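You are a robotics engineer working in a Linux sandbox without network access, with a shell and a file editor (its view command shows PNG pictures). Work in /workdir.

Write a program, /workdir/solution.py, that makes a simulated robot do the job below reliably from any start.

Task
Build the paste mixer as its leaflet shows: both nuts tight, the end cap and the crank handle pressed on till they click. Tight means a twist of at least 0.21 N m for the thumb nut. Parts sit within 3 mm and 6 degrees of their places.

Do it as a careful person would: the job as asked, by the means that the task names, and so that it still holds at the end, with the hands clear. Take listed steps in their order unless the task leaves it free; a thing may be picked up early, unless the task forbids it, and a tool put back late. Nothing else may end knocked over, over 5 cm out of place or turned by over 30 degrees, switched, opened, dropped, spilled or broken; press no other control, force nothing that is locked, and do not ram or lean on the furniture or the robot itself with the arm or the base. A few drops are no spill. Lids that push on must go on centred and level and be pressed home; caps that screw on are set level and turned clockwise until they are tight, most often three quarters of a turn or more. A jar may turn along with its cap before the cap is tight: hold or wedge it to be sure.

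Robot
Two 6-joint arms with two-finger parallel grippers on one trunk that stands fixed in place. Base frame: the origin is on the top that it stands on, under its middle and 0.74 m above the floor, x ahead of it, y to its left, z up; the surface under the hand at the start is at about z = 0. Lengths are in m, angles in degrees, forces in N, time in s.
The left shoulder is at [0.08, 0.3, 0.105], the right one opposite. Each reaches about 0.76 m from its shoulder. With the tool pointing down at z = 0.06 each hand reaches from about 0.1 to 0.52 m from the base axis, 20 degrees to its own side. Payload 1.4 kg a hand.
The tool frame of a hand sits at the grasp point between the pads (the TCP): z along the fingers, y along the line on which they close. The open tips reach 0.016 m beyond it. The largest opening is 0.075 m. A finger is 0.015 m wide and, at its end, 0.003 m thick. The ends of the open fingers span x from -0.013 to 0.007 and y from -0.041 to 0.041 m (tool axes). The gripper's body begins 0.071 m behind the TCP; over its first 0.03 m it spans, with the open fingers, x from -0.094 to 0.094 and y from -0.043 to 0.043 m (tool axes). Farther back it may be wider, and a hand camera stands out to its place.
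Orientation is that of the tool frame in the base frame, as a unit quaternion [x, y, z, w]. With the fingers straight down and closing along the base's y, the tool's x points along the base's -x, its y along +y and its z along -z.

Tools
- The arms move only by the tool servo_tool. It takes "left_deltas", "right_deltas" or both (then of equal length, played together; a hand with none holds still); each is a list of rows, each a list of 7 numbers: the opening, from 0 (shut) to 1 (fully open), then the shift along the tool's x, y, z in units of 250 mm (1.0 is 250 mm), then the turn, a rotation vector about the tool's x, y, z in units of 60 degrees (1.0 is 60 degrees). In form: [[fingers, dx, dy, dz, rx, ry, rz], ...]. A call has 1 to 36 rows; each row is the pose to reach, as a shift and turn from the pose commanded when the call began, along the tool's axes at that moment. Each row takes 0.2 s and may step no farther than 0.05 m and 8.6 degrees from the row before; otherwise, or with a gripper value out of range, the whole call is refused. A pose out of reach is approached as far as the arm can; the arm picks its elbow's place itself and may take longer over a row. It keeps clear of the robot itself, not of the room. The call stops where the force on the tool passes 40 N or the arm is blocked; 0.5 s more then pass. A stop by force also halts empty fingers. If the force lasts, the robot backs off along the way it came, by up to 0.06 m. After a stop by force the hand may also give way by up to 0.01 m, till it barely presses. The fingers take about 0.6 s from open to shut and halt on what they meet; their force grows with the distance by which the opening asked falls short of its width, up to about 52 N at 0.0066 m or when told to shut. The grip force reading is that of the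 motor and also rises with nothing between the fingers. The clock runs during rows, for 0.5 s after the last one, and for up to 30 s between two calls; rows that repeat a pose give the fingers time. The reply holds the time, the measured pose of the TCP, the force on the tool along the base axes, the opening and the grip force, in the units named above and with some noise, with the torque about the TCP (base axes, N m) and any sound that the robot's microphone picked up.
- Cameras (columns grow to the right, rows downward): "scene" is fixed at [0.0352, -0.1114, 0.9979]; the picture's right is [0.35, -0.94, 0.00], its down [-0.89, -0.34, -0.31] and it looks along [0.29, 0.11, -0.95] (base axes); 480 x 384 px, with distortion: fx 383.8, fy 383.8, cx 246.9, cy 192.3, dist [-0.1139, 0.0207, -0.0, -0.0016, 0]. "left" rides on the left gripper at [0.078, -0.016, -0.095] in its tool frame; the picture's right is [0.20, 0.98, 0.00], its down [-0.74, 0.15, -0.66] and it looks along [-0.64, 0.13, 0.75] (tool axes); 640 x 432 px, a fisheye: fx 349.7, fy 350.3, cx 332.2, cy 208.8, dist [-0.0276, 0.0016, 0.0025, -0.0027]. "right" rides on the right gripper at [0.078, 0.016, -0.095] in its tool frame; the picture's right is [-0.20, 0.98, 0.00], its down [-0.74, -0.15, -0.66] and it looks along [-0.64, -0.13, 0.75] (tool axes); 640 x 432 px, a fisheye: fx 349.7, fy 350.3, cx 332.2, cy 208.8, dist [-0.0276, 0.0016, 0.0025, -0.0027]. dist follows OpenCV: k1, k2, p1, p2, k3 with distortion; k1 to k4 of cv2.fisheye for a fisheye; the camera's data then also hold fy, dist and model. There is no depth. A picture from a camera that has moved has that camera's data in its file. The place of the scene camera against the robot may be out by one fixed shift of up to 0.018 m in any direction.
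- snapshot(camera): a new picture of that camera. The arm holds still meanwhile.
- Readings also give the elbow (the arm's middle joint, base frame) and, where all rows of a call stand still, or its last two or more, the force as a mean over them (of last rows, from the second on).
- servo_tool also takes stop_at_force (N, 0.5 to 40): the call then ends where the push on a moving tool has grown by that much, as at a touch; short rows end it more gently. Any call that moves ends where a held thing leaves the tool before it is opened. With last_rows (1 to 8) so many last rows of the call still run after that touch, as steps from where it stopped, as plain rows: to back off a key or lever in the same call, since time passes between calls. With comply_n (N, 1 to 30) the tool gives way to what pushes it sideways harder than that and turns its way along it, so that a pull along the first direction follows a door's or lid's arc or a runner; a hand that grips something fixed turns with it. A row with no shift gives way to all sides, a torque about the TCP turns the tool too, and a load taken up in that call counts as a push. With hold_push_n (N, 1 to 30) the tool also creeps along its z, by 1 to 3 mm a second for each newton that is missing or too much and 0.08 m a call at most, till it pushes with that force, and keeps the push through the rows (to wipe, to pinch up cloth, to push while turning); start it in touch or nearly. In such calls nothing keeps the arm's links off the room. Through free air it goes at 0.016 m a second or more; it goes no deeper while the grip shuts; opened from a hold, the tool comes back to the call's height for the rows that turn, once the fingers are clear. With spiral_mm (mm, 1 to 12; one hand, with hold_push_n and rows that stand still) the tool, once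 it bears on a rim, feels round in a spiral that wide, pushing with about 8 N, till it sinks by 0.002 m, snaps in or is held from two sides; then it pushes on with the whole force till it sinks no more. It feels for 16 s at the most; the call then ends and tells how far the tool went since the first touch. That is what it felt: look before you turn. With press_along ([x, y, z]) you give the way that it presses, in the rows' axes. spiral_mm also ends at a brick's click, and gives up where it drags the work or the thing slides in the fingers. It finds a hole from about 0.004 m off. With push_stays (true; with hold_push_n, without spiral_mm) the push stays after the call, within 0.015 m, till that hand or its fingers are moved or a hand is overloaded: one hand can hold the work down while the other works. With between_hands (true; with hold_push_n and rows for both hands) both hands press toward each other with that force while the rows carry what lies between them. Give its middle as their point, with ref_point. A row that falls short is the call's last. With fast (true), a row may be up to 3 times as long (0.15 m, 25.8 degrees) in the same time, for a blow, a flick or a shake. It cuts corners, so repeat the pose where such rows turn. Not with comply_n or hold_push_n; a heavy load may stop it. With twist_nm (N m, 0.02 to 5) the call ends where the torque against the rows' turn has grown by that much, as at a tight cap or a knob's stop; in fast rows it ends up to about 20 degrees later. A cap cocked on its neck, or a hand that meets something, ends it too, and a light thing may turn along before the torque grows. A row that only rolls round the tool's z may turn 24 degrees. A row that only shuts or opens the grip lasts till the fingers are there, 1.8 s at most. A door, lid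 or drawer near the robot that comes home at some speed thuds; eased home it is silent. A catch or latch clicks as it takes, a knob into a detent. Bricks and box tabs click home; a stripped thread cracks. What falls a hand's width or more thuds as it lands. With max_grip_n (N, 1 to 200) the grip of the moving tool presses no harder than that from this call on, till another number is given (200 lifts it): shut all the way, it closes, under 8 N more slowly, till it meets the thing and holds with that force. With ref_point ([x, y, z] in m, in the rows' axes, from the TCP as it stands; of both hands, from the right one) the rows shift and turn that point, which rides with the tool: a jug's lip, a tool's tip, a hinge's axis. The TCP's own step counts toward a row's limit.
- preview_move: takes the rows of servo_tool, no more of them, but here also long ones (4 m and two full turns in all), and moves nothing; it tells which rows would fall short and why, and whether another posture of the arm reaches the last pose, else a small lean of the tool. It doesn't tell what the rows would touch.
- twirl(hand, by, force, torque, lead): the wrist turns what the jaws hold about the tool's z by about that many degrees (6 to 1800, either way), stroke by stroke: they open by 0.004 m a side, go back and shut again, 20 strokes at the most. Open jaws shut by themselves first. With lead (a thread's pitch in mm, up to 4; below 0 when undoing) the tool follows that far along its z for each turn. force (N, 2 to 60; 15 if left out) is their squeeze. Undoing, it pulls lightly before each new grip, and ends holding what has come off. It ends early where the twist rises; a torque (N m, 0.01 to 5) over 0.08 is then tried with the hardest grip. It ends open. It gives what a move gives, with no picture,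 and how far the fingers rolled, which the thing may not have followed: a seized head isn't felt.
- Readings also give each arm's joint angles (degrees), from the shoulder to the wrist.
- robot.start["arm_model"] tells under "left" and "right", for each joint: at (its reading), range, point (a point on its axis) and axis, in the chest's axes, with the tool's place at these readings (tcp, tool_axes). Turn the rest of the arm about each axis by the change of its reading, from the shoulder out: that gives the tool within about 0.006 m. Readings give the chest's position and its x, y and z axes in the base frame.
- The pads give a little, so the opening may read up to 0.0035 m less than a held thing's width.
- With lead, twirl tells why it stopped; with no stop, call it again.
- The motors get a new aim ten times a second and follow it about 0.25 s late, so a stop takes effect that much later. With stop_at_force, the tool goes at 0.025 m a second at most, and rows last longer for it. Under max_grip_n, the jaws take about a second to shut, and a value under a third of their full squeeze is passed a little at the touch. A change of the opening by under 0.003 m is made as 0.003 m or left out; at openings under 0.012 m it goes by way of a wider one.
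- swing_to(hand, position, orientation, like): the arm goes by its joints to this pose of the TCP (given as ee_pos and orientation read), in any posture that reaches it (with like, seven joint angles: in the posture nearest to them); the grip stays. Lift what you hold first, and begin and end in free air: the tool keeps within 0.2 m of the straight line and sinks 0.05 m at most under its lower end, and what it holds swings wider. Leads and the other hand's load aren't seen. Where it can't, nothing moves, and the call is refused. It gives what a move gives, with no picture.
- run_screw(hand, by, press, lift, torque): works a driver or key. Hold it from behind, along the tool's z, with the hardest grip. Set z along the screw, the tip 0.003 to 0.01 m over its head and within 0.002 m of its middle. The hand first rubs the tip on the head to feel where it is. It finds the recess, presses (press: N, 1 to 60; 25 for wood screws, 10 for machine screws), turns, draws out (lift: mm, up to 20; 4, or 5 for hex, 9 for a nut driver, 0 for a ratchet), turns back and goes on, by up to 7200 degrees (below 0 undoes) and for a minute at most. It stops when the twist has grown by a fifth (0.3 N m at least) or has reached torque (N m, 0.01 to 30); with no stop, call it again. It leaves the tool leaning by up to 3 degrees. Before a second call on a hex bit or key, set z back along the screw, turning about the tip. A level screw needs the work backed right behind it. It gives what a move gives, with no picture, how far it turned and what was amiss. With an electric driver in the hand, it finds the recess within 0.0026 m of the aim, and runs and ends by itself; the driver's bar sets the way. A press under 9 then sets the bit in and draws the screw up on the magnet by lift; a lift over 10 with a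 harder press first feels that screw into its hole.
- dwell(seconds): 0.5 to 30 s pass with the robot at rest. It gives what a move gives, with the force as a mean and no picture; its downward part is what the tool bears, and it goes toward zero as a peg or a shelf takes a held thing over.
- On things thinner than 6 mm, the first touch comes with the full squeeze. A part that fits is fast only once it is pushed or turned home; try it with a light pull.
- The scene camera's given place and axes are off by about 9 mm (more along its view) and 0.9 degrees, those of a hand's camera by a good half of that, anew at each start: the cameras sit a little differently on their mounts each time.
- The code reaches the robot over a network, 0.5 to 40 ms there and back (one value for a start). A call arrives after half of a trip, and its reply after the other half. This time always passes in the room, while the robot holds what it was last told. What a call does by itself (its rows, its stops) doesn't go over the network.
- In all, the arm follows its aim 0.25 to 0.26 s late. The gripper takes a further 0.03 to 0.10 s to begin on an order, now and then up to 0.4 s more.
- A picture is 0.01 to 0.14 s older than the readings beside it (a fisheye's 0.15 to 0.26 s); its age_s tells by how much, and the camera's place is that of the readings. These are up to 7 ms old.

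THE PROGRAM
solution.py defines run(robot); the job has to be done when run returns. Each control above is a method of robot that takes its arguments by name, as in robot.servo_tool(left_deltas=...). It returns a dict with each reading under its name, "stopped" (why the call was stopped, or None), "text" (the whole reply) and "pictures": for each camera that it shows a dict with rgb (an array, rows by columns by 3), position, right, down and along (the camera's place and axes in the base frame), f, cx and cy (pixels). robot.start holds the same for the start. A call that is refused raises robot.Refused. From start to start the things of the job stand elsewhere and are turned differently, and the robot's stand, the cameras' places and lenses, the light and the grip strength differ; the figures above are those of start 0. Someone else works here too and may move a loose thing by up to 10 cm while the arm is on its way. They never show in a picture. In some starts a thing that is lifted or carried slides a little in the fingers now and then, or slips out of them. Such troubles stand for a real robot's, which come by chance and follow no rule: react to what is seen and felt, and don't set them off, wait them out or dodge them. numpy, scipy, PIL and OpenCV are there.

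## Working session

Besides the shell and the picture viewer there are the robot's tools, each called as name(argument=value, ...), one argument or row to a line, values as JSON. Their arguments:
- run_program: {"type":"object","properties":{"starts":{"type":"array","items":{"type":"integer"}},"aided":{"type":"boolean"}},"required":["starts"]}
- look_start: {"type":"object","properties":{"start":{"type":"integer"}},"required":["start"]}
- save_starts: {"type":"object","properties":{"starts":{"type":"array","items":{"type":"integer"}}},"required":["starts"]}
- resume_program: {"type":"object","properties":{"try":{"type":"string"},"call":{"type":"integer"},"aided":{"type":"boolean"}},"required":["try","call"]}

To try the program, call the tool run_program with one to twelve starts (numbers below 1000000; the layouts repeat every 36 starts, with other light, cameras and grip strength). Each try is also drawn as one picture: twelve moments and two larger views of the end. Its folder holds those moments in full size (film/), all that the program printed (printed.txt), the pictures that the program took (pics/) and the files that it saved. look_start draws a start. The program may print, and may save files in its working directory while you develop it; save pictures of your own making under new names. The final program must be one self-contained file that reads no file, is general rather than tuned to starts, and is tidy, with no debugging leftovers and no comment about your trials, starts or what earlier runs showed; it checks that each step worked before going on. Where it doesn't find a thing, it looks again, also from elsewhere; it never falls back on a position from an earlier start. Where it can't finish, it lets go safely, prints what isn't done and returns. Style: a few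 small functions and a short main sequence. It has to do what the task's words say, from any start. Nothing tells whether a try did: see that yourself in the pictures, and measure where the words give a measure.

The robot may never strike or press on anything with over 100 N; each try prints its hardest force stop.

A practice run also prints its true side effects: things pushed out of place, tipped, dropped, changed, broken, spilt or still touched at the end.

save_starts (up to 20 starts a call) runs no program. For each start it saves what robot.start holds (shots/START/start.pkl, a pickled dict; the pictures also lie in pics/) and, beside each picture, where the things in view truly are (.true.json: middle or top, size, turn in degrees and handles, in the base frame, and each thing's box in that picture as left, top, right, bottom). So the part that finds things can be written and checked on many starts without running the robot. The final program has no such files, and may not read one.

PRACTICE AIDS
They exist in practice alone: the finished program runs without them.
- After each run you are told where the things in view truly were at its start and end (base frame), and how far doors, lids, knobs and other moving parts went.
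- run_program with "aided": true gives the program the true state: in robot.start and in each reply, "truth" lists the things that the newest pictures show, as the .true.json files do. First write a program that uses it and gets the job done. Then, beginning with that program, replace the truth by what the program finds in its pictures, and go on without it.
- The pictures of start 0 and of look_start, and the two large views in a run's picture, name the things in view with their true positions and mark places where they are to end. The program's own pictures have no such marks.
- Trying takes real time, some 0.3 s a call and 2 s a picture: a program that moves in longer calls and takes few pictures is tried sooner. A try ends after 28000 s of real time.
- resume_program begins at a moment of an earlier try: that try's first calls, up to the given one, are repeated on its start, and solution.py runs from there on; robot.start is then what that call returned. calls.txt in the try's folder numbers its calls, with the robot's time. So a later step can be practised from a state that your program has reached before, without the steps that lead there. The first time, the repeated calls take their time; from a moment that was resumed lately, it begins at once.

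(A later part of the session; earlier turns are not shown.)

```bash
cd /workdir; cat src/60_motion.py src/65_plan.py src/70_look.py
```

```text
# ---------------------------------------------------------------- moving

WIDEST = 75 * MM
ROW_UNITS, ROW_LIMITS = spread(250, 60), np.array([45 * MM, 8.2 * DEG])


def hand_balls(width):
    """Balls (x, y, z, radius) that cover the hand with its camera, in the tool frame."""
    balls = [[x, y, -84 - x / 14, 24 - x / 42] for x in (-6, -32, -58, -84) for y in (-33, 0, 33)]
    balls += [[-44, 0, -125, 44], [86, 12, -105, 23], [86, -12, -105, 23]]
    balls += [[x, 0, -115, 18] for x in (10, 35, 60)]
    for z in (14.5, 10, 5, -1, -8, -16, -25, -35, -46, -58):
        back, front, face, thick = (np.interp(z, FINGER[:, 0], column) for column in FINGER.T[1:])
        across = np.linspace(back + thick / 2, front - thick / 2, int((front - back) / max(5, 0.9 * thick)) + 1)
        balls += [[x, side * (width / MM / 2 + face + thick / 2), z, thick * 0.55] for x in across for side in (1, -1)]
    return np.array(balls) * MM


def arm_balls(q):
    """Centres of balls that cover the elbow, the wrist and the motor that stands out from it."""
    points, axes, _ = chain(q)
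    return np.concatenate([points[..., 2:5, :], points[..., 4:, :] - [[0.04], [0.07]] * axes[..., 4:5, :]], -2)


def room(world, points, radii, ignore=()):
    """The least gap between each set of balls and the table or any body."""
    gaps = points[..., 2].copy()
    for body in world.bodies:
        if body.known and body not in ignore:
            local = moved(inv(body.pose), points)
            near = (np.abs(local - body.middle) - body.size / 2).max(-1) < radii + 20 * MM
            for solid in body.solids if near.any() else []:
                gaps[near] = np.minimum(gaps[near], solid.gap(local[near]))
    return np.minimum((gaps - radii).min(-1), 20 * MM)


def through(points):
    """Closely spaced joint angles along straight legs."""
    legs = [np.linspace(a, b, int(norm((b - a) * [3, 3, 3, 2, 2, 1]) / (5 * DEG)) + 2)[1:] for a, b in zip(points, points[1:])]
    return np.vstack([points[0], *legs])


def thinned(path):
    """As few of the poses as the limits for one row allow."""
    kept = [path[0]]
    for here, beyond in zip(path[1:], path[2:]):
        if (norm(to_twist(inv(kept[-1]) @ beyond).reshape(2, 3), axis=1) > ROW_LIMITS).any():
            kept.append(here)
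    return np.array(kept[1:] + [path[-1]])


class Arm(Rig):
    """Moves one arm. Poses are true ones, in the base frame; aim is the pose last commanded, as the motors read."""

    def __init__(self, world, robot, side):
        super().__init__(world, side)
        self.robot, self.opening, self.load, self.blocked = robot, WIDEST, None, []
        self.mirror = np.array([self.sign, 1, 1, 1, self.sign, self.sign])
        self.read(robot.start)
        self.aim, self.lead, self.adrift = forward(self.reading), np.zeros(6), False

    def read(self, reply):
        tool = pose(reply[self.side + "_ee_pos"], Rotation.from_quat(reply[self.side + "_orientation"]).as_matrix())
        self.reply, self.reading, self.width = reply, inverse(inv(self.root) @ tool), reply[self.side + "_grip_width"]
        self.assume(self.reading, self.width)

    def ask(self, control, **arguments):
        try:
            reply = control(**arguments)
        except self.robot.Refused as refusal:
            raise Setback(str(refusal))
        self.world.clicks += any(sound in str(reply.get("heard")) for sound in ("snap", "click"))
        return reply

    def snap(self):
        """Pictures are a little older than the readings, so the arm comes to rest first."""
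        self.read(self.ask(self.robot.dwell, seconds=0.5))
        self.view = View(self, self.ask(self.robot.snapshot, camera=self.side)["pictures"][self.side])
        return self.view

    def play(self, path, **options):
        """Sends poses as rows. Returns why the arm stopped early, if it did."""
        for poses in np.array_split(path, -(-len(path) // 36)):
            rows = np.c_[np.full(len(poses), self.opening / WIDEST), to_twist(inv(self.aim) @ poses) / ROW_UNITS]
            self.read(self.ask(self.robot.servo_tool, **{self.side + "_deltas": rows.tolist()}, **options))
            if self.reply["stopped"] or "out of reach" in self.reply["text"]:
                self.aim, self.adrift = forward(self.reading), True
                return self.reply["stopped"] or "out of reach"
            self.aim = poses[-1]
        return None

    def follow(self, points, **options):
        return self.play(thinned(forward(through([inverse(self.aim), *points]))), **options)

    def room(self, T, width=None, ignore=(), laden=True):
        balls = hand_balls(max(self.width, self.opening) if width is None else width)
        if self.load and laden:
            points = moved(self.load.local, np.vstack([solid.points for solid in self.load.solids]))
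            balls = np.vstack([balls, np.pad(points[::len(points) // 150 + 1], ((0, 0), (0, 1)))])
        joints = moved(self.foot.pose, arm_balls(inverse(inv(self.foot.pose) @ T)))
        points, radii = np.concatenate([moved(T, balls[:, :3]), joints], -2), np.r_[balls[:, 3], 60 * MM, [42 * MM] * 4]
        return room(self.world, points, radii, (self.hand, *self.fingers, self.load, *ignore))

    def route(self, goal):
        """Joint angles to pass on a free way to the goal; the detour grows until there is one."""
        start = inverse(self.aim)
        gaps = lambda q: np.minimum(self.room(self.pose_at(q)), 12 * MM + 0.2 * fold(q))
        ends = gaps(np.array([start, goal]))
        for detour in np.linspace(0, 1, 250) ** 0.7:
            shares = np.array([[RANDOM.uniform(0, 0.4)], [RANDOM.uniform(0.6, 1)]])
            sideways = RANDOM.normal([0, -40, -10, 0, 0, 0], [15, 20, 25, 20, 15, 15], (2, 6)) * DEG
            points = [start, *np.clip(start + shares * (goal - start) + detour * sideways, LOW + DEG, HIGH - DEG), goal]
            path = through(points)
            places = forward(path)[:, :3, 3]
            away = norm(places[:, None] - places[[0, -1]], axis=2)
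            if (gaps(path) > np.minimum((ends - MM + 0.15 * away).min(1), 12 * MM)).all():
                return points[1:]
        return None

    def travel(self, goal):
        self.lead = np.zeros(6)
        self.get_clear()
        way = self.route(goal)
        stopped = self.follow(way) if way else "no free way for the arm"
        if stopped:
            if not self.load:
                self.blocked.append(self.pose_at(goal))
            raise Setback(stopped)
        if self.adrift:
            T = self.root @ self.aim
            note("drift", show(inv(self.aim) @ forward(self.reading)))  #DEV
            self.read(self.ask(self.robot.swing_to, hand=self.side, like=self.reply[self.side + "_joint angles"],
                               position=T[:3, 3].tolist(), orientation=Rotation.from_matrix(T[:3, :3]).as_quat().tolist()))
            note("after", show(inv(self.aim) @ forward(self.reading)))  #DEV
            self.adrift = False
        self.expect_at(self.pose_at(goal))

    def expect_at(self, T):
        """Backs off if the hand is farther from the pose than friction accounts for."""
        if self.adrift or norm((self.hand.pose - T)[:3, 3]) > 6 * MM + 0.6 * DEG * norm((T - self.root)[:3, 3]):
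            self.lead = np.zeros(6)
            self.blocked.append(T)
            self.lift(5 * MM)
            raise Setback("something is in the arm's way")

    def glide(self, *poses, opening=None, pace=10 * MM, **options):
        """Sets the fingers, then moves the hand along straight lines through the poses, by so much a row at most."""
        path = [self.aim]
        if opening is not None:
            path, self.opening = 2 * path, min(opening, WIDEST)
        for T in poses:
            q = self.reading_for(T) + self.lead
            start, goal = path[-1], forward(np.clip(q, LOW, HIGH))
            if norm((goal - forward(q))[:3, 3]) > 6 * MM:
                raise Setback("the arm does not reach so far")
            twist = to_twist(inv(start) @ goal)
            count = int(max(norm(twist[:3]) / pace, norm(twist[3:]) / ROW_LIMITS[1] / (3 if options.get("fast") else 1))) + 1
            path += list(start @ from_twist(np.outer(np.arange(1, count + 1) / count, twist)))
        return self.play(np.array(path[1:]), **options)

    def leaning(self, T, force):
        """The pose to make for, so that the hand exerts a force while something holds it at T."""
        q = self.reading_for(T)
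        return self.pose_at(q + lead_for(q, force))

    def lift(self, height, **options):
        """Raises the hand by so much, or as far as the arm reaches."""
        poses = rise(np.linspace(0, height, 9)) @ self.hand.pose
        reached = np.cumprod(slack(self.reading_for(poses[1:])) > 0)
        self.glide(poses[reached.sum()], pace=15 * MM, **options)

    def get_clear(self):
        """Raises the hand, and what it holds, off the posts and out from between things."""
        heights = np.arange(0, 131, 10) * MM
        gaps = np.minimum(self.room(rise(heights) @ self.hand.pose), 12 * MM)
        passable = np.cumprod(gaps > min(gaps[0], 3 * MM) - 3 * MM)
        height = heights[np.where(passable, gaps - 0.01 * heights, -np.inf).argmax()]
        if height:
            self.lift(height)

    def settle(self, T, within):
        """Goes to the pose and leads the command until friction leaves the hand close enough, seen from above."""
        for _ in range(7):
            self.glide(T)
            lag = norm((self.aim - forward(self.reading))[:3, 3])
            if norm((self.hand.pose - T)[:3, 3] * [1, 1, 0.4]) < within or lag > 6.5 * MM:
                break
            self.lead = np.clip(self.lead + 0.5 * (self.reading_for(T) - self.reading), -1.5 * DEG, 1.5 * DEG)

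    def park(self):
        goal = np.radians([25, -40, 112, 84, 0, 0]) * self.mirror
        if norm(goal - self.reading) > 5 * DEG:
            self.travel(goal)

    @property
    def empty(self):
        return self.width < 1.8 * MM

    @property
    def pads(self):
        return self.hand.pose @ pose(PAD)

    @property
    def other(self):
        return next(arm for arm in self.world.arms if arm is not self)
# ---------------------------------------------------------------- choosing grips

TIPS = np.array([[7.3, 0, 15.7], [-3.8, 0, 15.7], [-16, 0, 2]]) * MM
GRIPS = {"long sleeve": (20, 41), "short sleeve": (20, 17), "bush": (18, 8.4), "drive gear": (18, 33),
         "small gear": (20, 19.2), "nut": (29.5, 10.5), "cap": (18, 9.7), "beater": (13, 74), "handle": (29, 20),
         "crank": (22, 8.4), "deck": (54, 1), "cover": (44, 1), "bowl": (17, 36)}
ENDWAYS = {"beater": (57, 11.7), "handle": (15, -1)}


def pointing(place, azimuth, tilt):
    """Hand poses with the pads at a place; the fingers lean from straight down toward the azimuth."""
    return pose(place, turn(2, azimuth) @ turn(1, -tilt) @ np.diag([-1.0, 1, -1])) @ pose(-PAD)


def grips(part, T):
    """Ways to hold the part where it rests at T, as hand poses in the part's frame."""
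    width, height = np.array(GRIPS[part.name]) * MM
    tilts, around = np.radians(np.arange(-40, 61, 5))[:, None], np.radians(np.arange(0, 360, 15))
    if lies(T):
        along = heading(T[:3, 2]) + np.array([0, np.pi])
        rolls = T @ spin(np.radians([0, -20, 20])) @ inv(T)
        hands = rolls[:, None, None] @ pointing(moved(T, height * UP)[0], along, tilts)
    elif part.name == "bowl":
        wall = pose([0, 53 * MM, height], turn(0, -17 * DEG))
        hands = (T @ spin(around) @ wall)[:, None, None] @ pointing(0 * UP, np.array([0, np.pi]), tilts[4:17:2])
    elif part.name in ("deck", "cover"):
        places = [[x * MM, 0, height + z * MM] for x in range(-45, 46, 15) for z in (0, 6)]
        hands = T @ pointing(np.array(places)[:, None, None], np.array([0, np.pi]), tilts[2:19:2])
    elif part.name == "crank":
        places = [[x * MM, 0, height] for x in (4, 4, 14, 14)] + len(around) * [[THROW * MM, 0, 22 * MM]]
        hands = T @ pointing(np.array(places), np.r_[0, np.pi, 0, np.pi, around], tilts[2:19:2])
    else:
        hands = T @ pointing(height * UP, around, tilts[2::2])
    hands = hands.reshape(-1, 4, 4)
    pad = moved(hands, PAD)[:, 0, 2]
    tip = moved(hands, TIPS)[..., 2].min(1)
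    roll = np.abs(hands[:, 2, 1]) * lies(T)
    held = inv(T) @ rise(np.maximum(pad - 7.2 * MM, 1.2 * MM + roll * (width / 2 + 7 * MM)) - tip) @ hands
    if part.name in ENDWAYS:
        z, out = np.array(ENDWAYS[part.name]) * MM
        hands = pose([0, out, z], turn(0, -np.pi / 2)) @ pointing(0 * UP, np.array([0, np.pi]), 0)
        held = np.vstack([held, *(spin(around)[:, None] @ hands)])
    return held


def poorness(part, T, held):
    """How ill each grip suits fitting the part: askew, far from its middle, or with no sight of the mixer."""
    place, sight = moved(held, PAD)[:, 0], held[:, 2, :3] @ [-0.64, 0, 0.75]
    cost = (np.arccos(-held[:, 2, 2].clip(-1, 1)) / (45 * DEG)) ** 2 + 6 * np.maximum(sight + 0.3, 0)
    if lies(T):
        cost += 10 * np.abs((T @ held)[:, 2, 1]) + 10 * np.abs(held[:, 2, 1])
    if part.name in ("deck", "cover"):
        cost += (place[:, 0] / (35 * MM)) ** 2 + place[:, 2] / (8 * MM)
    if part.name == "crank":
        cost += (place[:, 0] / (14 * MM)) ** 2
    return cost


def strain(arm, T, lifts):
    """How awkward it is for the arm to hold the hand at each pose and at the given heights above it."""
    q = arm.reading_for(rise(np.array(lifts))[:, None] @ T)
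    spare = slack(q).min(0)
    cost = 0.5 * np.exp(-spare / (8 * DEG)) + ((q[0, :, 4:] / np.radians([60, 150])) ** 2).sum(1)
    return np.where(spare > DEG, cost + 8 * (spare < 4 * DEG) + np.exp(-fold(q).min(0) / (10 * MM)), np.inf)


def crowding(arm, T, width, ignore):
    """How close the hand comes to other things on its way down to each pose."""
    gap = arm.room(rise(np.array([3, 18, 38]) * MM)[:, None] @ T, width, (arm.other.hand, *arm.other.fingers, *ignore), False)
    cost = 3 * np.exp(-gap / (3.5 * MM)).sum(0) + 8 * (gap.min(0) < 2.5 * MM)
    for blocked in arm.blocked if len(T) else []:
        cost += 8 * np.exp(-np.sum((to_twist(inv(blocked) @ T) / spread(50, 25)) ** 2, 1))
    return np.where(gap.min(0) > 0, cost, np.inf)


def best_carry(arm, part, T, goals, lift, held=None):
    """The cheapest way for an arm to take the part from T to one of the goals: cost, grip and goal."""
    width = GRIPS[part.name][0] * MM
    if held is None:
        held = grips(part, T)
        cost = poorness(part, T, held) + strain(arm, T @ held, [0, 40 * MM])
        good = np.argsort(cost)[:min(np.isfinite(cost).sum(), 200)]
        held, cost = held[good], cost[good] + crowding(arm, T @ held[good], width + 11 * MM, [part])
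    else:
        held, cost = held[None], np.zeros(1)
    hands = (goals[:, None] @ held).reshape(-1, 4, 4)
    cost = np.tile(cost, len(goals)) + strain(arm, hands, [-10 * MM, lift + 10 * MM])
    order = np.argsort(cost)[:np.isfinite(cost).sum()]
    for batch in np.array_split(order[:900], range(60, min(len(order), 900), 60)):
        total = cost[batch] + crowding(arm, hands[batch], width + 7 * MM, [part])
        if np.isfinite(total).any():
            goal, grip = divmod(batch[total.argmin()], len(held))
            return total.min(), held[grip], goals[goal]
    return np.inf, None, None


def resting_places(part, rests, count):
    """Poses for the part on bare table, well clear of everything else."""
    world = part.world
    free = cv2.distanceTransform(np.uint8(world.area & ~taken(part)), cv2.DIST_L2, 5) * CELL
    cells = np.argwhere((free > 35 * MM) & (np.abs(MAP_X[:, None] - 0.32) < 0.18) & (np.abs(MAP_Y - 0.05) < 0.5))
    cells = cells[RANDOM.integers(len(cells), size=10 * count)]
    places = pose(np.c_[MAP_X[cells[:, 0]], MAP_Y[cells[:, 1]], 0 * cells[:, 0]], turn(2, RANDOM.uniform(0, 7, len(cells))))
    places = places @ np.array(rests)[RANDOM.integers(len(rests), size=len(places))]
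    cells = np.int32((moved(places, part.solids[0].points[::9])[..., :2] - [MAP_X[0], MAP_Y[0]]) / CELL)
    return places[free[cells[..., 0], cells[..., 1]].min(1) > 22 * MM][:count]


def plan_carry(part, goals, lift):
    """Arm, grip and goal for the next carry, and whether the goal is just a stop on the table."""
    arms, T = part.world.arms, part.pose
    plans = [(*best_carry(arm, part, T, goals, lift), arm, False) for arm in arms]
    for k, stop in enumerate(resting_places(part, RESTS[part.name][:1 + lies(T)], 80)):
        if min(plan[0] for plan in plans) < 5 + k / 6:
            break
        stops = stop @ spin(np.arange(8 if part.name in ROUND and not lies(stop) else 1) * np.pi / 4)
        first = min(((*best_carry(arm, part, T, stops, 30 * MM), arm) for arm in arms), key=lambda plan: plan[0])
        if np.isfinite(first[0]):
            second = min(best_carry(arm, part, stop, goals, lift)[0] for arm in arms)
            plans.append((0.4 * first[0] + min(second, 30) + 2, *first[1:], True))
    cost, held, goal, arm, stop = min(plans, key=lambda plan: plan[0])
    note("plan", part.name, arm.side, "cost %.1f" % cost, "stop" if stop else "", len(plans), "tilt", None if held is None else round(np.arccos(-held[2, 2]) / DEG))  #DEV
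    if not np.isfinite(cost):
        raise Setback("no grip reaches the " + part.name)
    return arm, held, goal, stop


def plan_stroke(nut, seat):
    """The arm and the hand poses, about the upright nut, of the best clockwise stroke."""
    plans = []
    for arm in nut.world.arms:
        for tilt in range(0, 51, 5):
            held = pointing(11.5 * MM * UP, np.radians(np.arange(360, -360, -10)), tilt * DEG)
            cost = strain(arm, seat.pose @ held, [0, 35 * MM]) + crowding(arm, seat.pose @ held, 46 * MM, [nut]) / 4
            cost[1:][np.abs(np.diff(arm.reading_for(seat.pose @ held)[:, 5])) > 1] = np.inf
            for count in range(5, 22, 2):
                means = np.lib.stride_tricks.sliding_window_view(cost, count).mean(1)
                plans.append((means.min() + (tilt / 30) ** 2 + 50 / count, arm, held[means.argmin():][:count:2]))
    cost, arm, held = min(plans, key=lambda plan: plan[0])
    note("stroke", arm.side, "cost %.1f" % cost, "tilt", round(np.arccos(-held[0, 2, 2]) / DEG), "degrees", 20 * len(held) - 20)  #DEV
    if not np.isfinite(cost):
        raise Setback("no hand can turn the nut")
    return arm, held


def plan_press(part):
    """The arm and the hand pose that best set the shut fingertips on top of the part."""
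    top = moved(part.pose, part.size[2] * UP)[0]
    if part.name == "handle":
        top -= 4 * MM * part.parent.pose[:3, 0]
    hands = pointing(top, np.radians(np.arange(0, 360, 15)), np.radians(np.arange(10, 51, 5))[:, None]).reshape(-1, 4, 4)
    hands[:, :3, 3] += top - moved(hands, TIPS[0])[:, 0]
    plans = []
    for arm in part.world.arms:
        cost = strain(arm, hands, [-15 * MM, 25 * MM]) + crowding(arm, hands, 30 * MM, [part])
        cost += [(norm(lead_for(q, 25 * UP)[3:]) / (6 * DEG)) ** 2 for q in arm.reading_for(hands)]
        plans.append((cost.min(), arm, hands[cost.argmin()]))
    cost, arm, T = min(plans, key=lambda plan: plan[0])
    note("press", arm.side, "cost %.1f" % cost, "tilt", round(np.arccos(-T[2, 2]) / DEG), lead_for(arm.reading_for(T), -25 * UP) / DEG)  #DEV
    if not np.isfinite(cost):
        raise Setback("no hand can press the " + part.name)
    return arm, T
# ---------------------------------------------------------------- looking

SWEEP = ([(yaw, -35, 108, 84, 0, 0) for yaw in (25, 0, -25, -50)]
         + [(yaw, -25, 100, 84, 25, -90) for yaw in (-25, 5, 35, 65, 95)]
         + [(yaw, 12, 70, 80, -25, 90) for yaw in (20, 0, -20, -40, -60)]
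         + [(yaw, -15, 95, 84, -20, 100) for yaw in (-65, -90)])


def sweep(arm, earlier=()):
    """Pictures of the whole table from high above, but for those taken earlier."""
    views = []
    arm.other.park()
    arm.opening = 20 * MM
    for degrees in SWEEP:
        goal = np.radians(degrees) * arm.mirror
        fresh = all(view.arm is not arm or norm(view.reading - goal) > 10 * DEG for view in earlier)
        if fresh and arm.room(arm.pose_at(goal)) > 19 * MM:
            arm.travel(goal)
            views.append(arm.snap())
    arm.park()
    return views


def sight_fingers(arm):
    """Finds how the camera sits on the hand, from the fingers against the wall."""
    arm.follow([np.radians([0, 5, 70, 75, 0, 0]), np.radians([-10, -40, 90, 50, 0, 0]) * arm.mirror])
    for opening in (75, 50, 28):
        arm.glide(opening=opening * MM)
        view = arm.snap()
        shares = [match(view, finger)[0] for finger in arm.fingers]
        note("fingers", np.round(shares, 2))  #DEV
    arm.park()


def add_obstacle(world, solids, T=np.eye(4)):
    obstacle = Body(world, "obstacle", solids, known=True)
    obstacle.local = T
    return obstacle


def landmark(body, views, doubt, near=None):
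    """Finds a large thing that lies across in front of the robot."""
    for T in [T for T in guesses(body, views, near) if abs(T[0, 0]) < 0.6][:3]:
        saved = body.world.saved()
        lay(body, T @ spin(np.pi * (T[1, 0] > 0)), doubt, 5)
        shares = [match(view, body)[0] for view in best_views(body, views, 20)]
        note(body.name, np.round(shares, 2))  #DEV
        if np.median(shares[:8]) > 0.6:
            return
        body.world.restore(saved)
    raise Setback("the %s is nowhere to be seen" % body.name)


def side_wall(views, nearest):
    """How far to the left the dark line runs where table and wall meet."""
    strip = cv2.GaussianBlur(top_view(views, 0)[np.abs(MAP_X - 0.35) < 0.2, :, 0], (0, 0), 2)
    profile = np.median(cv2.erode(strip, np.ones((1, 5))), 0)
    return max(nearest, MAP_Y[np.where(np.abs(MAP_Y - nearest - 0.1) < 0.1, profile, np.inf).argmin()])


def map_clutter(world, views):
    """Notes whatever else of wood or copper stands about."""
    plan = top_view(views, 12 * MM)
    brown = np.uint8((likeness(plan[..., 1:], (tone(WOOD) - tone(GREY))[1:]) > 0.75) & ~taken(world.arms[0].hand))
    tall = cv2.morphologyEx(brown, cv2.MORPH_OPEN, np.ones((13, 13)))
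    for mask, height in ((tall, 100), (brown & ~cv2.dilate(tall, np.ones((9, 9))), 12)):
        for contour in cv2.findContours(mask, cv2.RETR_EXTERNAL, cv2.CHAIN_APPROX_SIMPLE)[0]:
            if np.ptp(contour, axis=0).max() * CELL > 45 * MM:
                add_obstacle(world, [Solid(GLOSS, [0, height], (contour[:, 0, ::-1] * CELL + [MAP_X[0], MAP_Y[0]]) / MM)])


def survey(world):
    """Calibrates both arms on the mixer's base, then finds the walls and the parts."""
    add_obstacle(world, [lathe(GLOSS, [0, 60, 61, 600], [120, 120, 76, 76])])
    wall = add_obstacle(world, WALL, pose([0.3, 0.5, 0]) @ spin(np.pi / 2))
    for arm in world.arms:
        add_obstacle(world, [Solid(GLOSS, [0, 20], box(76, 204)), Solid(GLOSS, [20, 160], disc(100))], rise(-0.105) @ arm.root)
        sight_fingers(arm)
    views = [view for arm in world.arms for view in sweep(arm)]
    base, leaflet = world.all("base")[0], world.all("leaflet")[0]
    landmark(base, views, 15)
    base.fitted = True
    landmark(leaflet, views, 30, base.centre + [0.3, 0, 0])
    left = side_wall(views, leaflet.centre[1] + 0.5)
    wall.local[1, 3], world.area = left - 0.01, (MAP_Y < left - 0.03) & (MAP_Y > left - 1.13)
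    add_obstacle(world, WALL, pose([leaflet.centre[0] + 0.1, 0, 0]))
    world.now()
    views += sweep(world.arms[0], views)
    for body in world.bodies:
        if not body.known:
            locate(body, views)
    map_clutter(world, views)
    world.now()


def look(arm):
    """Takes a picture and matches the mixer, which may have been nudged. Returns the matched share."""
    mixer = [body for body in arm.world.bodies if body.name in FRAMEWORK and body.fitted]
    view = arm.snap()
    in_sight = sum(Outline(view, body).length for body in mixer) > 200
    jolts = {mixer[0]: spread([2, 2, 0], [0, 0, 1]), arm.hand: spread([2, 2, 1], 0.6)}
    share = track(view, mixer, jolts, enough=0.5 * in_sight)
    return share if in_sight else 1.0


def viewpoints(arm, place, distance, steepest=10, flattest=60):
    """Joint angles from which the camera has a free sight of a place, the nearest first."""
    count = 3000
    T = pointing(0 * UP, RANDOM.uniform(-np.pi, np.pi, count), RANDOM.uniform(-35, 45, count) * DEG)
    T = T @ spin(RANDOM.uniform(-50, 50, count) * DEG, 0)
    eye, spot = np.moveaxis(moved(T @ arm.camera.local, np.array([0 * UP, distance * unit(np.array([0, -0.27, 1]))])), 1, 0)
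    T[:, :3, 3] += place - spot
    q, slope = arm.reading_for(T), np.arccos((eye - spot)[:, 2] / distance) / DEG
    good = np.flatnonzero((slack(q) > 3 * DEG) & (fold(q) > 0) & (slope > steepest) & (slope < flattest))[:150]
    good = good[arm.room(T[good]) > 15 * MM]
    good = good[np.argsort(norm(q[good] - arm.reading, axis=1))]
    return q[good], (place + eye - spot)[good]


def views_of(arm, place, distance, count, ignore=(), **slopes):
    """Pictures of a place from different sides."""
    views, (options, eyes) = [], viewpoints(arm, place, distance, **slopes)
    while len(views) < count and len(options):
        apart = 0.0
        if backdrop(arm.world, eyes[0], 0.9 * place + 0.1 * eyes[:1], (arm.hand, *arm.fingers, *ignore))[0][0]:
            arm.other.park()
            arm.travel(options[0])
            views.append(arm.snap())
            apart = 0.5 * distance
        others = norm(eyes - eyes[0], axis=1) > apart
        options, eyes = options[others], eyes[others]
    return views


def find_mixer(arm):
    base = arm.world.all("base")[0]
    views = views_of(arm, base.centre * [1, 1, 0], 0.36, 4, arm.world.bodies, flattest=45)
    try:
        landmark(base, views, 15, base.centre)
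    finally:
        arm.world.now()


def find(part):
    """Looks for a part that is not where it was thought: near that place, behind the stand, then all over."""
    world, before = part.world, part.centre
    places = [before * [1, 1, 0]] if part.known else []
    places += [stand.centre * [1, 1, 0] + [0.07, 0, 0] for stand in world.all("stand") if stand.known]
    part.known = part.fitted = False
    for place in places:
        arm = world.arms[int(place[1] < 0)]
        arm.other.park()
        views = views_of(arm, place + 20 * MM * UP, 0.26, 3, flattest=40)
        if views and locate(part, views, place):
            break
    else:
        locate(part, [view for arm in world.arms for view in sweep(arm)])
    world.now()
    if not part.known:
        raise Setback("the %s is nowhere to be seen" % part.name)
    part.trusted = norm(part.centre - before) < 6 * MM
```

```bash
cd /workdir; cat src/80_skills.py src/90_main.py
```

```text
# ---------------------------------------------------------------- handling

TIGHT = 0.33
TWISTS = {"small gear": [0, -5, 5, -12, 12, -21, 21, -31, 31, -41, 41], "crank": [0, -3, 3, -7, 7, -14, 14, -22, 22]}


class Seat:
    """Where a part belongs on another one (mm), how far it slides down to there, and how many turns of it fit."""

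    def __init__(self, parent, x, z, depth, ways=24, phase=0):
        self.parent, self.depth, self.ways, self.part = parent, depth * MM, ways, None
        self.local, self.clicks = pose([x * MM, 0, z * MM], turn(2, phase * DEG)), parent.world.clicks

    @property
    def pose(self):
        return self.parent.pose @ self.local

    @property
    def clicked(self):
        return self.parent.world.clicks > self.clicks

    def turns(self):
        return self.pose @ spin(np.arange(self.ways) * 2 * np.pi / self.ways)

    def offset(self, part):
        return (inv(self.pose) @ part.pose)[:3, 3]

    def hand(self, part, height, twist=0.0):
        """The hand's pose that holds the part so high above the seat."""
        return self.pose @ rise(height) @ spin(twist) @ inv(part.local)


def approach(arm, part, held):
    """Brings the open fingers round the part, looking at it on the way down."""
    arm.other.park()
    arm.opening = (GRIPS[part.name][0] + 11) * MM
    arm.travel(arm.reading_for(rise(40 * MM) @ part.pose @ held))
    for height, doubt, least in ((35 * MM, 3, 0.4), (12 * MM, 1, 0.2)):
        arm.glide(rise(height) @ part.pose @ held)
        arm.expect_at(rise(height) @ part.pose @ held)
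        look(arm)
        part.loosen(spread([doubt, doubt, 0], [0, 0, doubt * (part.name not in ROUND or lies(part.pose))]), pose(part.centre))
        share = match(arm.view, part, 0.4)[0]
        note("  seen %.2f" % share)  #DEV
        if share < least and not part.trusted:
            arm.lift(40 * MM - height)
            find(part)
            raise Setback("the %s was not where it had been seen" % part.name)
    arm.settle(rise(2 * MM) @ part.pose @ held, 1.0 * MM)
    arm.glide(part.pose @ held)
    arm.expect_at(part.pose @ held)
    look(arm)
    match(arm.view, part)


def pick(arm, part, held):
    """Grips the part, which the pads draw to their middle, and lifts it."""
    approach(arm, part, held)
    grip = part.pose @ held
    expected = inv(grip) @ part.pose
    part.attach(arm.hand)
    arm.load, part.fitted, part.trusted = part, False, False
    arm.glide(opening=0, max_grip_n=200)
    note("gripped", part.name, "width %.1f" % (arm.width / MM), "off", show(expected @ inv(part.local))[:3], err(part))  #DEV
    part.loosen(spread([1, 3, 1], [2, 2, 2]), arm.pads)
    part.tie(arm.hand, arm.hand.pose @ expected, spread([99, 0.5, 99], [3, 99, 9]), arm.pads)
    if part.name == "bowl":
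        part.local = expected
    arm.lift(40 * MM)
    check_load(arm)


def check_load(arm):
    """Checks that the part is still in the fingers and looks how. Returns how well the mixer matched."""
    part = arm.load
    before = part.local  #DEV
    mixer = look(arm)
    if arm.empty:
        raise Setback("the %s is not in the fingers" % part.name)
    part.loosen(spread(0.2, 0.4), arm.pads)
    share = 1 if part.name == "bowl" else track(arm.view, [part], {part: spread([3, 0.3, 3], [1, 8, 1])}, arm.pads)
    note("  held %.2f" % share, show(pose(-PAD) @ part.local @ inv(before) @ pose(PAD)), "w %.1f mixer %.2f" % (arm.width / MM, mixer), err(part))  #DEV
    if share < 0.3 or arm.width > (GRIPS[part.name][0] + 3) * MM:
        raise Setback("the %s sits badly in the fingers" % part.name)
    return mixer


def line_up(arm, part, seat):
    """Brings the held part just above the mouth of its seat."""
    if part.name == "beater":
        edgewise = arm.width > 8.4 * MM
        part.recast(part.pose @ spin(wrapped(heading(part.local[1]) + edgewise * np.pi / 4, np.pi / 2)))
    goal = best_carry(arm, part, None, seat.turns(), seat.depth, inv(part.local))[2]
    if goal is None:
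        raise Setback("the %s cannot reach its place in this grip" % part.name)
    seat.local = inv(seat.parent.pose) @ goal
    arm.travel(arm.reading_for(seat.hand(part, seat.depth + 10 * MM)))
    for height, within in ((6 * MM, 1.2 * MM), (3 * MM, 0.6 * MM)):
        arm.glide(seat.hand(part, seat.depth + height))
        if check_load(arm) < 0.25:
            find_mixer(arm)
            raise Setback("the mixer was not where it had been seen")
        if seat.parent.name not in FRAMEWORK:
            seat.parent.loosen(spread([0.3, 0.3, 0], 0.3))
            track(arm.view, [seat.parent], {seat.parent: spread([1.5, 1.5, 0.3], [2, 2, 4 * (seat.parent.name not in ROUND)])})
            note("  parent %.2f" % match(arm.view, seat.parent, 9)[0], show(seat.parent.local), err(seat.parent))  #DEV
        arm.settle(seat.hand(part, seat.depth + height), within)


def sink(arm, part, seat, twist):
    """Lowers the held part till it bears on something, and returns its height above the seat."""
    while True:
        goal = max(seat.offset(part)[2] - 8 * MM, -6 * MM)
        arm.glide(seat.hand(part, goal, twist), pace=3.5 * MM)
        height = seat.offset(part)[2]
        if height - goal > 5.5 * MM or height < 0 or arm.empty:
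            note("  sunk", seat.offset(part) / MM, "twist %.0f" % (twist / DEG), arm.reply[arm.side + "_force"], err(part))  #DEV
            return height


def rub(arm, part, seat, twist):
    """Slides the held part to and fro on what it bears on, from corner to corner, till it drops."""
    start, force = seat.offset(part), 1.2
    T = seat.hand(part, start[2] - MM, twist)
    for angle in np.radians([45, 233, 37, 135, 323, 127, 280, 80, 190, 0]):
        arm.glide(arm.leaning(T, seat.pose[:3, :3] @ turn(2, angle) @ [force, 0, -2]), pace=4 * MM)
        note("   rub", show(inv(seat.pose) @ part.pose))  #DEV
        shift = seat.offset(part) - start
        if shift[2] < -2 * MM:
            return True
        force = min(force * (1.25 if norm(shift) < 3 * MM else 0.8), 2.5)
    return False


def ease_down(arm, part, seat, floor):
    """Lowers the held part onto its seat; where it catches, it is rubbed about, then lifted and tried afresh."""
    low_catch = part.name in ("cover", "beater", "bowl")
    for tries, twist in enumerate(np.radians(TWISTS.get(part.name, [0, 0, 0, 0]))):
        if tries:
            height = seat.offset(part)[2]
            above = max(height, seat.depth * (height > seat.depth - 6 * MM)) + 3.5 * MM
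            T = seat.hand(part, above, twist)
            if slack(arm.reading_for(T)) < 0 or arm.room(T, laden=False) < -MM:
                continue
            arm.lead = np.zeros(6)
            arm.lift(above - height + MM)
            part.loosen(spread([1, 0.2, 1], [1, 3, 1]), arm.pads)
            check_load(arm)
            arm.settle(seat.hand(part, above, twist), 0.8 * MM)
        while sink(arm, part, seat, twist) > floor + min(2.5 + tries, 4 if low_catch else 6) * MM and not arm.empty:
            if not rub(arm, part, seat, twist):
                break
        else:
            return
    raise Setback("the %s does not go down" % part.name)


def let_go(arm):
    part = arm.load
    arm.lead = np.zeros(6)
    arm.glide(arm.hand.pose)
    part.attach(arm.world)
    arm.load = None
    arm.lift(35 * MM, opening=(GRIPS[part.name][0] + 7) * MM)


def set_down(arm, T):
    """Puts the held part on the table."""
    part = arm.load
    arm.travel(arm.reading_for(rise(30 * MM) @ T @ inv(part.local)))
    for height in range(12, -7, -3):
        arm.glide(rise(height * MM) @ T @ inv(part.local))
        if (part.pose - T)[2, 3] > (height + 4) * MM:
            break
    let_go(arm)
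    lay(part, T, 3, 5)
    match(arm.snap(), part)


def put_aside(arm, part):
    for rest in RESTS[part.name]:
        rolls = rest @ spin(np.arange(12 if lies(rest) else 1) * np.pi / 6)
        stop = best_carry(arm, part, None, resting_places(part, rolls, 400), 30 * MM, inv(part.local))[2]
        if stop is not None:
            return set_down(arm, stop)
    raise Setback("there is nowhere to put the " + part.name)


def insert(part, seat, floor=0.0):
    """Takes the part to its seat, by way of the table if need be. Returns the arm, its fingers still shut."""
    for _ in range(4):
        arm, held, goal, stop = plan_carry(part, seat.turns(), seat.depth)
        pick(arm, part, held)
        if not stop:
            try:
                line_up(arm, part, seat)
                ease_down(arm, part, seat, floor)
            except Setback:
                dropped_onto_seat = arm.empty and norm(seat.offset(part)[:2]) < 5 * MM
                if not dropped_onto_seat:
                    raise
            return arm
        set_down(arm, goal)
    raise Setback("the %s cannot be brought to its place" % part.name)


def confirm(arm, part, seat, floor=0.0):
    """Looks whether the part sits on its seat, or so high above it at most."""
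    part.attach(seat.parent)
    part.local = rise(min(floor - seat.offset(part)[2], 0)) @ part.local
    part.loosen(spread(0.5, 0.5))
    jolt = spread([1.5, 1.5, 3], [2, 2, 4 * (part.name not in ROUND)])
    look(arm)
    share = track(arm.view, [part], {part: jolt})
    if share < 0.45:
        views = views_of(arm, pivot(part, part.pose)[:3, 3], 0.24, 3, [part])
        share = np.mean([track(view, [part], {part: 2 * jolt}) for view in views] or 0)
        arm.world.now()
    note("FITTED", part.name, "%.2f" % share, show(inv(seat.pose) @ part.pose), err(part))  #DEV
    if share < 0.35 and not part.fitted:
        find(part)
        raise Setback("the %s has not stayed in its place" % part.name)
    if norm(seat.offset(part)) > floor + 8 * MM:
        raise Setback("the %s is not quite home" % part.name)
    if floor == 0:
        part.loosen(spread([0, 0, 0.5], [0.5, 0.5, 0]))
        part.tie(seat.parent, seat.pose, spread([0.6, 0.6, 0.2], [0.3, 0.3, 99]))
    part.fitted = True


def fit(part, seat, floor=0.0):
    arm = insert(part, seat, floor)
    let_go(arm)
    confirm(arm, part, seat, floor)


def fit_bowl(bowl, seat):
    """Feels for the ring on opposite sides of the bowl and leaves the bowl midway."""
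    arm = insert(bowl, seat)
    T = rise(1.5 * MM) @ arm.hand.pose
    for way in np.eye(3)[[0, 1, 0, 1]]:
        reached = []
        for side in (1, -1):
            arm.glide(arm.leaning(pose(side * 5 * MM * way) @ T, side * way), pace=5 * MM)
            reached.append((arm.hand.pose - T)[:3, 3] @ way)
            note("   ring", (arm.hand.pose - T)[:3, 3] / MM, err(bowl), seat.offset(bowl) / MM)  #DEV
        T = pose(np.mean(reached) * way) @ T
    arm.settle(T, 0.5 * MM)
    arm.glide(rise(-2.5 * MM) @ T)
    let_go(arm)
    bowl.local = seat.pose
    confirm(arm, bowl, seat)


def fit_crank(crank, seat):
    """Leaves the crank over the post, which bears it when the handle is pressed on."""
    arm = insert(crank, seat)
    angle = heading((inv(crank.pose) @ crank.world.all("base")[0].pose)[:3, 0])
    arm.glide(rise(MM) @ crank.pose @ spin(angle) @ inv(crank.local))
    seat.parent.local = seat.parent.local @ spin(heading((inv(seat.pose) @ crank.pose)[:3, 0]))
    let_go(arm)
    confirm(arm, crank, seat)


def spin_down(arm, nut, seat, held):
    """Spins the nut down in a grip that slips once it bears. Returns the twist that reads while it runs free."""
    drags = []
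    for count in range(170 // (len(held) - 1)):
        stroke = seat.pose @ rise(np.clip(seat.offset(nut)[2], 0, 8 * MM)) @ held
        if count % 4 == 0:
            arm.settle(stroke[0], 1.5 * MM)
            look(arm)
            nut.loosen(spread([0.2, 0.2, 2], 0))
            match(arm.view, nut)
        arm.glide(*stroke[1:], opening=0, max_grip_n=30, fast=True)
        drags.append(arm.reply[arm.side + "_moment"][2])
        arm.glide(*stroke[-2::-1], opening=44 * MM, fast=True)
        if drags[-1] > min(np.median(drags), 0.1) + 0.15 and seat.offset(nut)[2] < 4.5 * MM:
            break
    note("  drags", drags, seat.offset(nut) / MM, err(nut))  #DEV
    return min(np.percentile(drags, 30), 0.12)


def tighten(arm, seat, held, free):
    """Turns the nut on slowly in a firm grip. Tells whether its twist has become enough."""
    for _ in range(12):
        arm.glide(seat.pose @ held, opening=44 * MM)
        twists = [free]
        for angle in np.radians(np.arange(4, 41, 4)):
            arm.glide(seat.pose @ spin(-angle) @ held, opening=0, max_grip_n=200)
            twists.append(arm.reply[arm.side + "_moment"][2])
            note("  tighten %.2f" % twists[-1], (inverse(arm.aim) - arm.reading)[3:] / DEG, [t["yaw"] for t in D.truth if t["name"] == "thumb nut"])  #DEV
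            if np.mean(twists[-2:]) - free > TIGHT:
                return True
    return False


def screw_on(nut, seat):
    if not nut.fitted:
        fit(nut, seat, 9 * MM)
    arm, held = plan_stroke(nut, seat)
    arm.other.park()
    arm.opening = 44 * MM
    arm.travel(arm.reading_for(seat.pose @ rise(35 * MM) @ held[0]))
    tight = tighten(arm, seat, held[len(held) // 2 - 1], spin_down(arm, nut, seat, held))
    arm.glide(arm.hand.pose, rise(35 * MM) @ arm.hand.pose, opening=44 * MM)
    if not tight:
        raise Setback("the nut does not get tight")
    confirm(arm, nut, seat)


def bear_down(arm, seat):
    """Presses straight down, harder and harder, till something clicks or the hand slips."""
    T = arm.hand.pose
    for force in range(3, 40, 3):
        sunk = np.clip((arm.hand.pose - T)[2, 3], -10 * MM, 0)
        stopped = arm.glide(arm.leaning(rise(sunk) @ T, -force * UP), pace=4 * MM)
        shift = (arm.hand.pose - T)[:3, 3]
        note("  press", force, shift / MM, arm.reply[arm.side + "_force"], [(t["centre"][2], t["yaw"], t["tilt"]) for t in D.truth if t["name"] in ("crank arm", "crank handle", "end cap")])  #DEV
        if stopped or seat.clicked or norm(shift * [2, 2, 1]) > 20 * MM:
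            break
    arm.glide(arm.hand.pose)


def press_on(part, seat):
    """Starts the part on its pin, then presses it home with the shut fingers."""
    if not part.fitted:
        fit(part, seat, 3 * MM)
    if not seat.clicked:
        arm, T = plan_press(part)
        arm.other.park()
        arm.travel(arm.reading_for(rise(20 * MM) @ T))
        arm.glide(rise(8 * MM) @ T, opening=0)
        arm.settle(rise(4 * MM) @ T, 0.8 * MM)
        arm.glide(T)
        bear_down(arm, seat)
        arm.glide(rise(20 * MM) @ T)
        arm.glide(opening=30 * MM)
        part.fitted = seat.clicked
        confirm(arm, part, seat, 3 * MM)
        if not seat.clicked:
            arm.blocked.append(T)
            raise Setback("the %s has not clicked" % part.name)
# ---------------------------------------------------------------- the job

def steps(world):
    """The leaflet: each part, how it goes on, and where."""
    base, deck, drive, crank = (world.all(name)[0] for name in ("base", "deck", "drive gear", "crank"))
    for x in (-POST, POST):
        yield "long sleeve", fit, Seat(base, x, 16, 115)
    yield "bowl", fit_bowl, Seat(base, 0, 16, 10)
    yield "deck", fit, Seat(base, 0, 72, 59, ways=1)
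    yield "bush", fit, Seat(deck, PIN, 6, 20)
    for x, phase in ((-BEARING, 0), (BEARING, 15)):
        yield "beater", fit, Seat(deck, x, -50, 56, ways=12, phase=phase)
    yield "drive gear", fit, Seat(deck, PIN, 14, 12, ways=4)
    for beater in sorted(world.all("beater"), key=lambda body: norm(body.centre - drive.centre)):
        yield "small gear", fit, Seat(beater, 0, 64, 18.5, ways=4)
    for x in (-POST, POST):
        yield "short sleeve", fit, Seat(base, x, 78, 53)
    yield "cover", fit, Seat(base, 0, 108, 47, ways=1)
    for x in (-POST, POST):
        yield "nut", screw_on, Seat(base, x, 113, 18)
    drive.recast(max(drive.pose @ spin(np.arange(4) * np.pi / 2), key=lambda T: T[:3, 0] @ base.pose[:3, 0]))
    yield "crank", fit_crank, Seat(drive, 0, 49, 20, ways=1)
    yield "cap", press_on, Seat(drive, 0, 59, 10)
    yield "handle", press_on, Seat(crank, THROW, 10, 20)


def free_hands(world):
    """Puts down what a hand still holds, or looks for it if it has fallen."""
    for arm in world.arms:
        part = arm.load
        if part and arm.empty:
            arm.load = None
            part.attach(world)
            find(part)
        elif part:
            put_aside(arm, part)
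        elif not arm.opening:
            arm.glide(opening=44 * MM)


def persist(action, *arguments, tries=8):
    """Does something, afresh after each setback. Tells whether it got done."""
    for _ in range(tries):
        try:
            action(*arguments)
            return True
        except Setback as trouble:
            print("Setback:", trouble)
            note("SETBACK", trouble)  #DEV
    return False


def install(world, name, skill, seat):
    """One step of the leaflet, with the nearest loose part of its kind."""
    free_hands(world)
    if not seat.part:
        loose = [body for body in world.all(name) if not body.fitted]
        seat.part = min(loose, key=lambda body: (not body.known, norm(body.centre - seat.pose[:3, 3])))
    if not seat.part.known:
        find(seat.part)
    skill(seat.part, seat)


def withdraw(world):
    free_hands(world)
    for arm in world.arms:
        arm.park()


def assemble(world):
    """Returns what is left undone, if anything."""
    first = resume(world)  #DEV
    if first < 0 and not persist(survey, world, tries=1):
        return "everything"
    for k, (name, skill, seat) in enumerate(steps(world)):
        if k < first: continue  #DEV
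        checkpoint(world, k, name)  #DEV
        if not persist(install, world, name, skill, seat):
            return "the %s and all that follows it" % name
    return None


def run(robot):
    world = World()
    for side in ("left", "right"):
        Arm(world, robot, side)
    for name, solids in SHAPES.items():
        for _ in range(1 + (name in PAIRS)):
            Body(world, name, solids)
    undone = assemble(world)
    persist(withdraw, world)
    print("Not done: %s." % undone if undone else "The paste mixer is built.")
```

```bash
cd /workdir; ls; ls dev; ls runs | tail -20; cat dev/build.py; cat dev/st.sh; cat dev/hooks.py 2>/dev/null | head -150
```

```text
bak
dev
pics
runs
shots
solution.py
src
start0
view
an.py
balls.py
base0.py
basetrack.py
batch.py
build.py
cal1.py
cal2.py
cal3.py
collect.py
crop.py
crop2.py
dims.py
e1.py
e2.py
e3.py
e4.py
e5.py
e6.py
ed.py
fake.py
fing.py
fing2.py
fitdims.py
fitdims2.py
hooks.py
jolts.py
kin.py
mont.py
mv.py
off.py
pl.py
pt.py
sh.py
st.sh
stat.py
sum.py
sv.py
svall.sh
t1.py
t2.py
t3.py
t4.py
vis.py
024_start17
024_start18
024_start19
024_start20
024_start21
024_start22
024_start23
025_start12
026_start0
026_start1
026_start10
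026_start11
026_start2
026_start3
026_start4
026_start5
026_start6
026_start7
026_start8
026_start9
"""build.py [stop=N] [from=runs/X:step] [extra=file]"""
import sys,glob,base64,re
o=dict(a.split('=') for a in sys.argv[1:])
s='\n\n'.join(open(f).read() for f in sorted(glob.glob('/workdir/src/*.py')))
if 'extra' in o:s+='\n'+open(o['extra']).read()
res=None
if 'from' in o:
    run,k=o['from'].split(':');call=int(re.search(r'\[(\d+)\] === STEP %s '%k,open(run+'/out.txt').read())[1])
    res=(int(k),base64.b64encode(open(run+'/cp%02d.bin'%int(k),'rb').read()).decode(),call);print('resume',run,'call',call)
open('/workdir/solution.py','w').write(s+open('/workdir/dev/hooks.py').read()+'STOP=%s\nLIMIT=%s\nRESUME=%r\n'%(o.get('stop',99),o.get('limit',2700),res))
#!/bin/bash
# st.sh RUN START STEP
awk "/=== STEP $3 /{f=1} /=== STEP $(($3+1)) /{f=0} f" /workdir/runs/$1_start$2/out.txt | sed -E 's/servo_tool //; s/; the commanded pose is now the measured one//; s/\[ /[/g'


# ---- dev hooks
import pickle, time, base64, zlib, io, traceback
np.set_printoptions(precision=1, suppress=True, linewidth=200, legacy='1.25')
class D: f=None; calls=0; t=0; shots=[]; world=None; truth={}; t0=time.time(); robot=None
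def show(T): return to_twist(T)*np.r_[[1e3]*3,[1/DEG]*3]
def note(*a):
    if D.f is None: D.f=open('out.txt','w')
    print('[%d]'%D.calls,' '.join(' '.join(str(x) for x in a).split()),file=D.f,flush=True)
class Spy:
    def __init__(s,r): s.r=r; s.start=r.start; s.Refused=r.Refused
    def __getattr__(s,name):
        def call(**kw):
            o=getattr(s.r,name)(**kw); D.calls+=1; D.t=o.get('t',D.t)
            ex=[(k,v) for k,v in o.items() if 'reach' in k or 'sound' in k or 'heard' in k or 'micro' in k]
            if 'click' in o.get('text','') or 'thud' in o.get('text','') or 'crack' in o.get('text',''): ex=ex or o['text'][-200:]
            if o.get('stopped') or ex: note('  !!',name,str(o.get('stopped'))[:110],ex or '')
            if time.time()-D.t0>LIMIT: note('LIMIT'); raise KeyboardInterrupt
            if o.get('truth'): D.truth=o['truth']
            return o
        return call
class Pk(pickle.Pickler):
    def persistent_id(s,o):
        if isinstance(o,Spy): return 'robot'
        if isinstance(o,type) and globals().get(o.__name__) is o and o.__name__!='Rotation': return 'class '+o.__name__
        if isinstance(o,View): return 'none'
        if isinstance(o,list):
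            for k,v in SHAPES.items():
                if o is v: return 'shape '+k
class Upk(pickle.Unpickler):
    def persistent_load(s,p):
        return D.robot if p=='robot' else None if p=='none' else SHAPES[p[6:]] if p[:5]=='shape' else globals()[p[6:]]
_sinit=Solid.__init__
Solid.__getstate__=lambda s:s.args
_SC={}
def _sset(s,st):
    key=pickle.dumps(st)
    if key not in _SC: _sinit(s,*st[0],**st[1]); _SC[key]=vars(s)
    vars(s).update(_SC[key])
Solid.__setstate__=_sset
def dumps(w): b=io.BytesIO(); Pk(b).dump(w); return zlib.compress(b.getvalue(),1)
def loads(b):
    w=Upk(io.BytesIO(zlib.decompress(b))).load()
    for a in w.arms: vars(a).setdefault('blocked',[])
    for a in w.bodies: vars(a).setdefault('trusted',False)
    return w
def checkpoint(world,k,name):
    note('=== STEP',k,name,'t %.0f real %.0f cpu %.0f'%(D.t,time.time()-D.t0,time.process_time()))
    open('cp%02d.bin'%k,'wb').write(dumps(world))
    if k>=STOP: raise KeyboardInterrupt
def resume(world):
    if not RESUME: return -1
    w=loads(base64.b64decode(RESUME[1])); vars(world).update(vars(w)); world.world=world
    for f in world.frames:
        f.world=world
        if f.parent is w: f.parent=world
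    for a in world.arms:
        a.adrift=getattr(a,'adrift',False)
        if a.side+'_ee_pos' in D.robot.start: a.read(D.robot.start)
    D.calls=RESUME[2]
    return RESUME[0]
_vi=View.__init__
def _vinit(s,arm,picture):
    _vi(s,arm,picture); s.call=D.calls
    if D.robot: D.shots.append((D.calls,arm.side,{k:v for k,v in picture.items() if k!='rgb'},dumps(arm.world)))
View.__init__=_vinit
_run=run
def run(robot):
    D.robot=Spy(robot); D.t0=time.time()
    try: _run(D.robot)
    except KeyboardInterrupt: pass
    except Exception: note(traceback.format_exc()); raise
    finally:
        note('END t %.0f real %.0f cpu %.0f'%(D.t,time.time()-D.t0,time.process_time())); pickle.dump(D.shots,open('shots.pkl','wb')); pickle.dump(D.plays,open('plays.pkl','wb'))
NAMES={'mixer base':'base','mixer bowl':'bowl','gear deck':'deck','gear cover':'cover','crank arm':'crank','thumb nut':'nut','crank handle':'handle','end cap':'cap'}
def err(part):
    """belief minus truth, in the mixer base's axes"""
    if not D.truth: return ''
    base=part.world.all('base')[0]
    for t in D.truth:
        if t['name'] in('mixer base','base'): D.base=pose([*t['centre'][:2],0],turn(2,(t['yaw']%180-180)*DEG))
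    c=[t for t in D.truth if NAMES.get(t['name'],t['name'])==part.name]
    if not c or not hasattr(D,'base'): return '| -'
    me=moved(inv(base.pose),part.centre)[0];d=lambda t:me-moved(inv(D.base),np.array(t['centre']))[0]
    t=min(c,key=lambda t:norm(d(t)));R=(inv(base.pose)@part.pose)[:3,:3]
    s='| err %s tilt %.0f/%d'%(d(t)/MM,np.arccos(min(R[2,2],1))/DEG,t['tilt'])
    if part.name not in ROUND or part.name=='beater': s+=' dyaw %.0f'%(wrapped(heading(R[:,0])-t['yaw']*DEG+heading(D.base[:3,0]),np.pi/2)/DEG)
    return s
D.plays=[]
_play=Arm.play
def _p(s,path,**o):
    r=_play(s,path,**o);D.plays.append((D.calls,s.side,inverse(s.aim),s.reading,np.r_[s.reply[s.side+'_force'],s.reply[s.side+'_moment']],r,s.reply['text']));return r
Arm.play=_p
```

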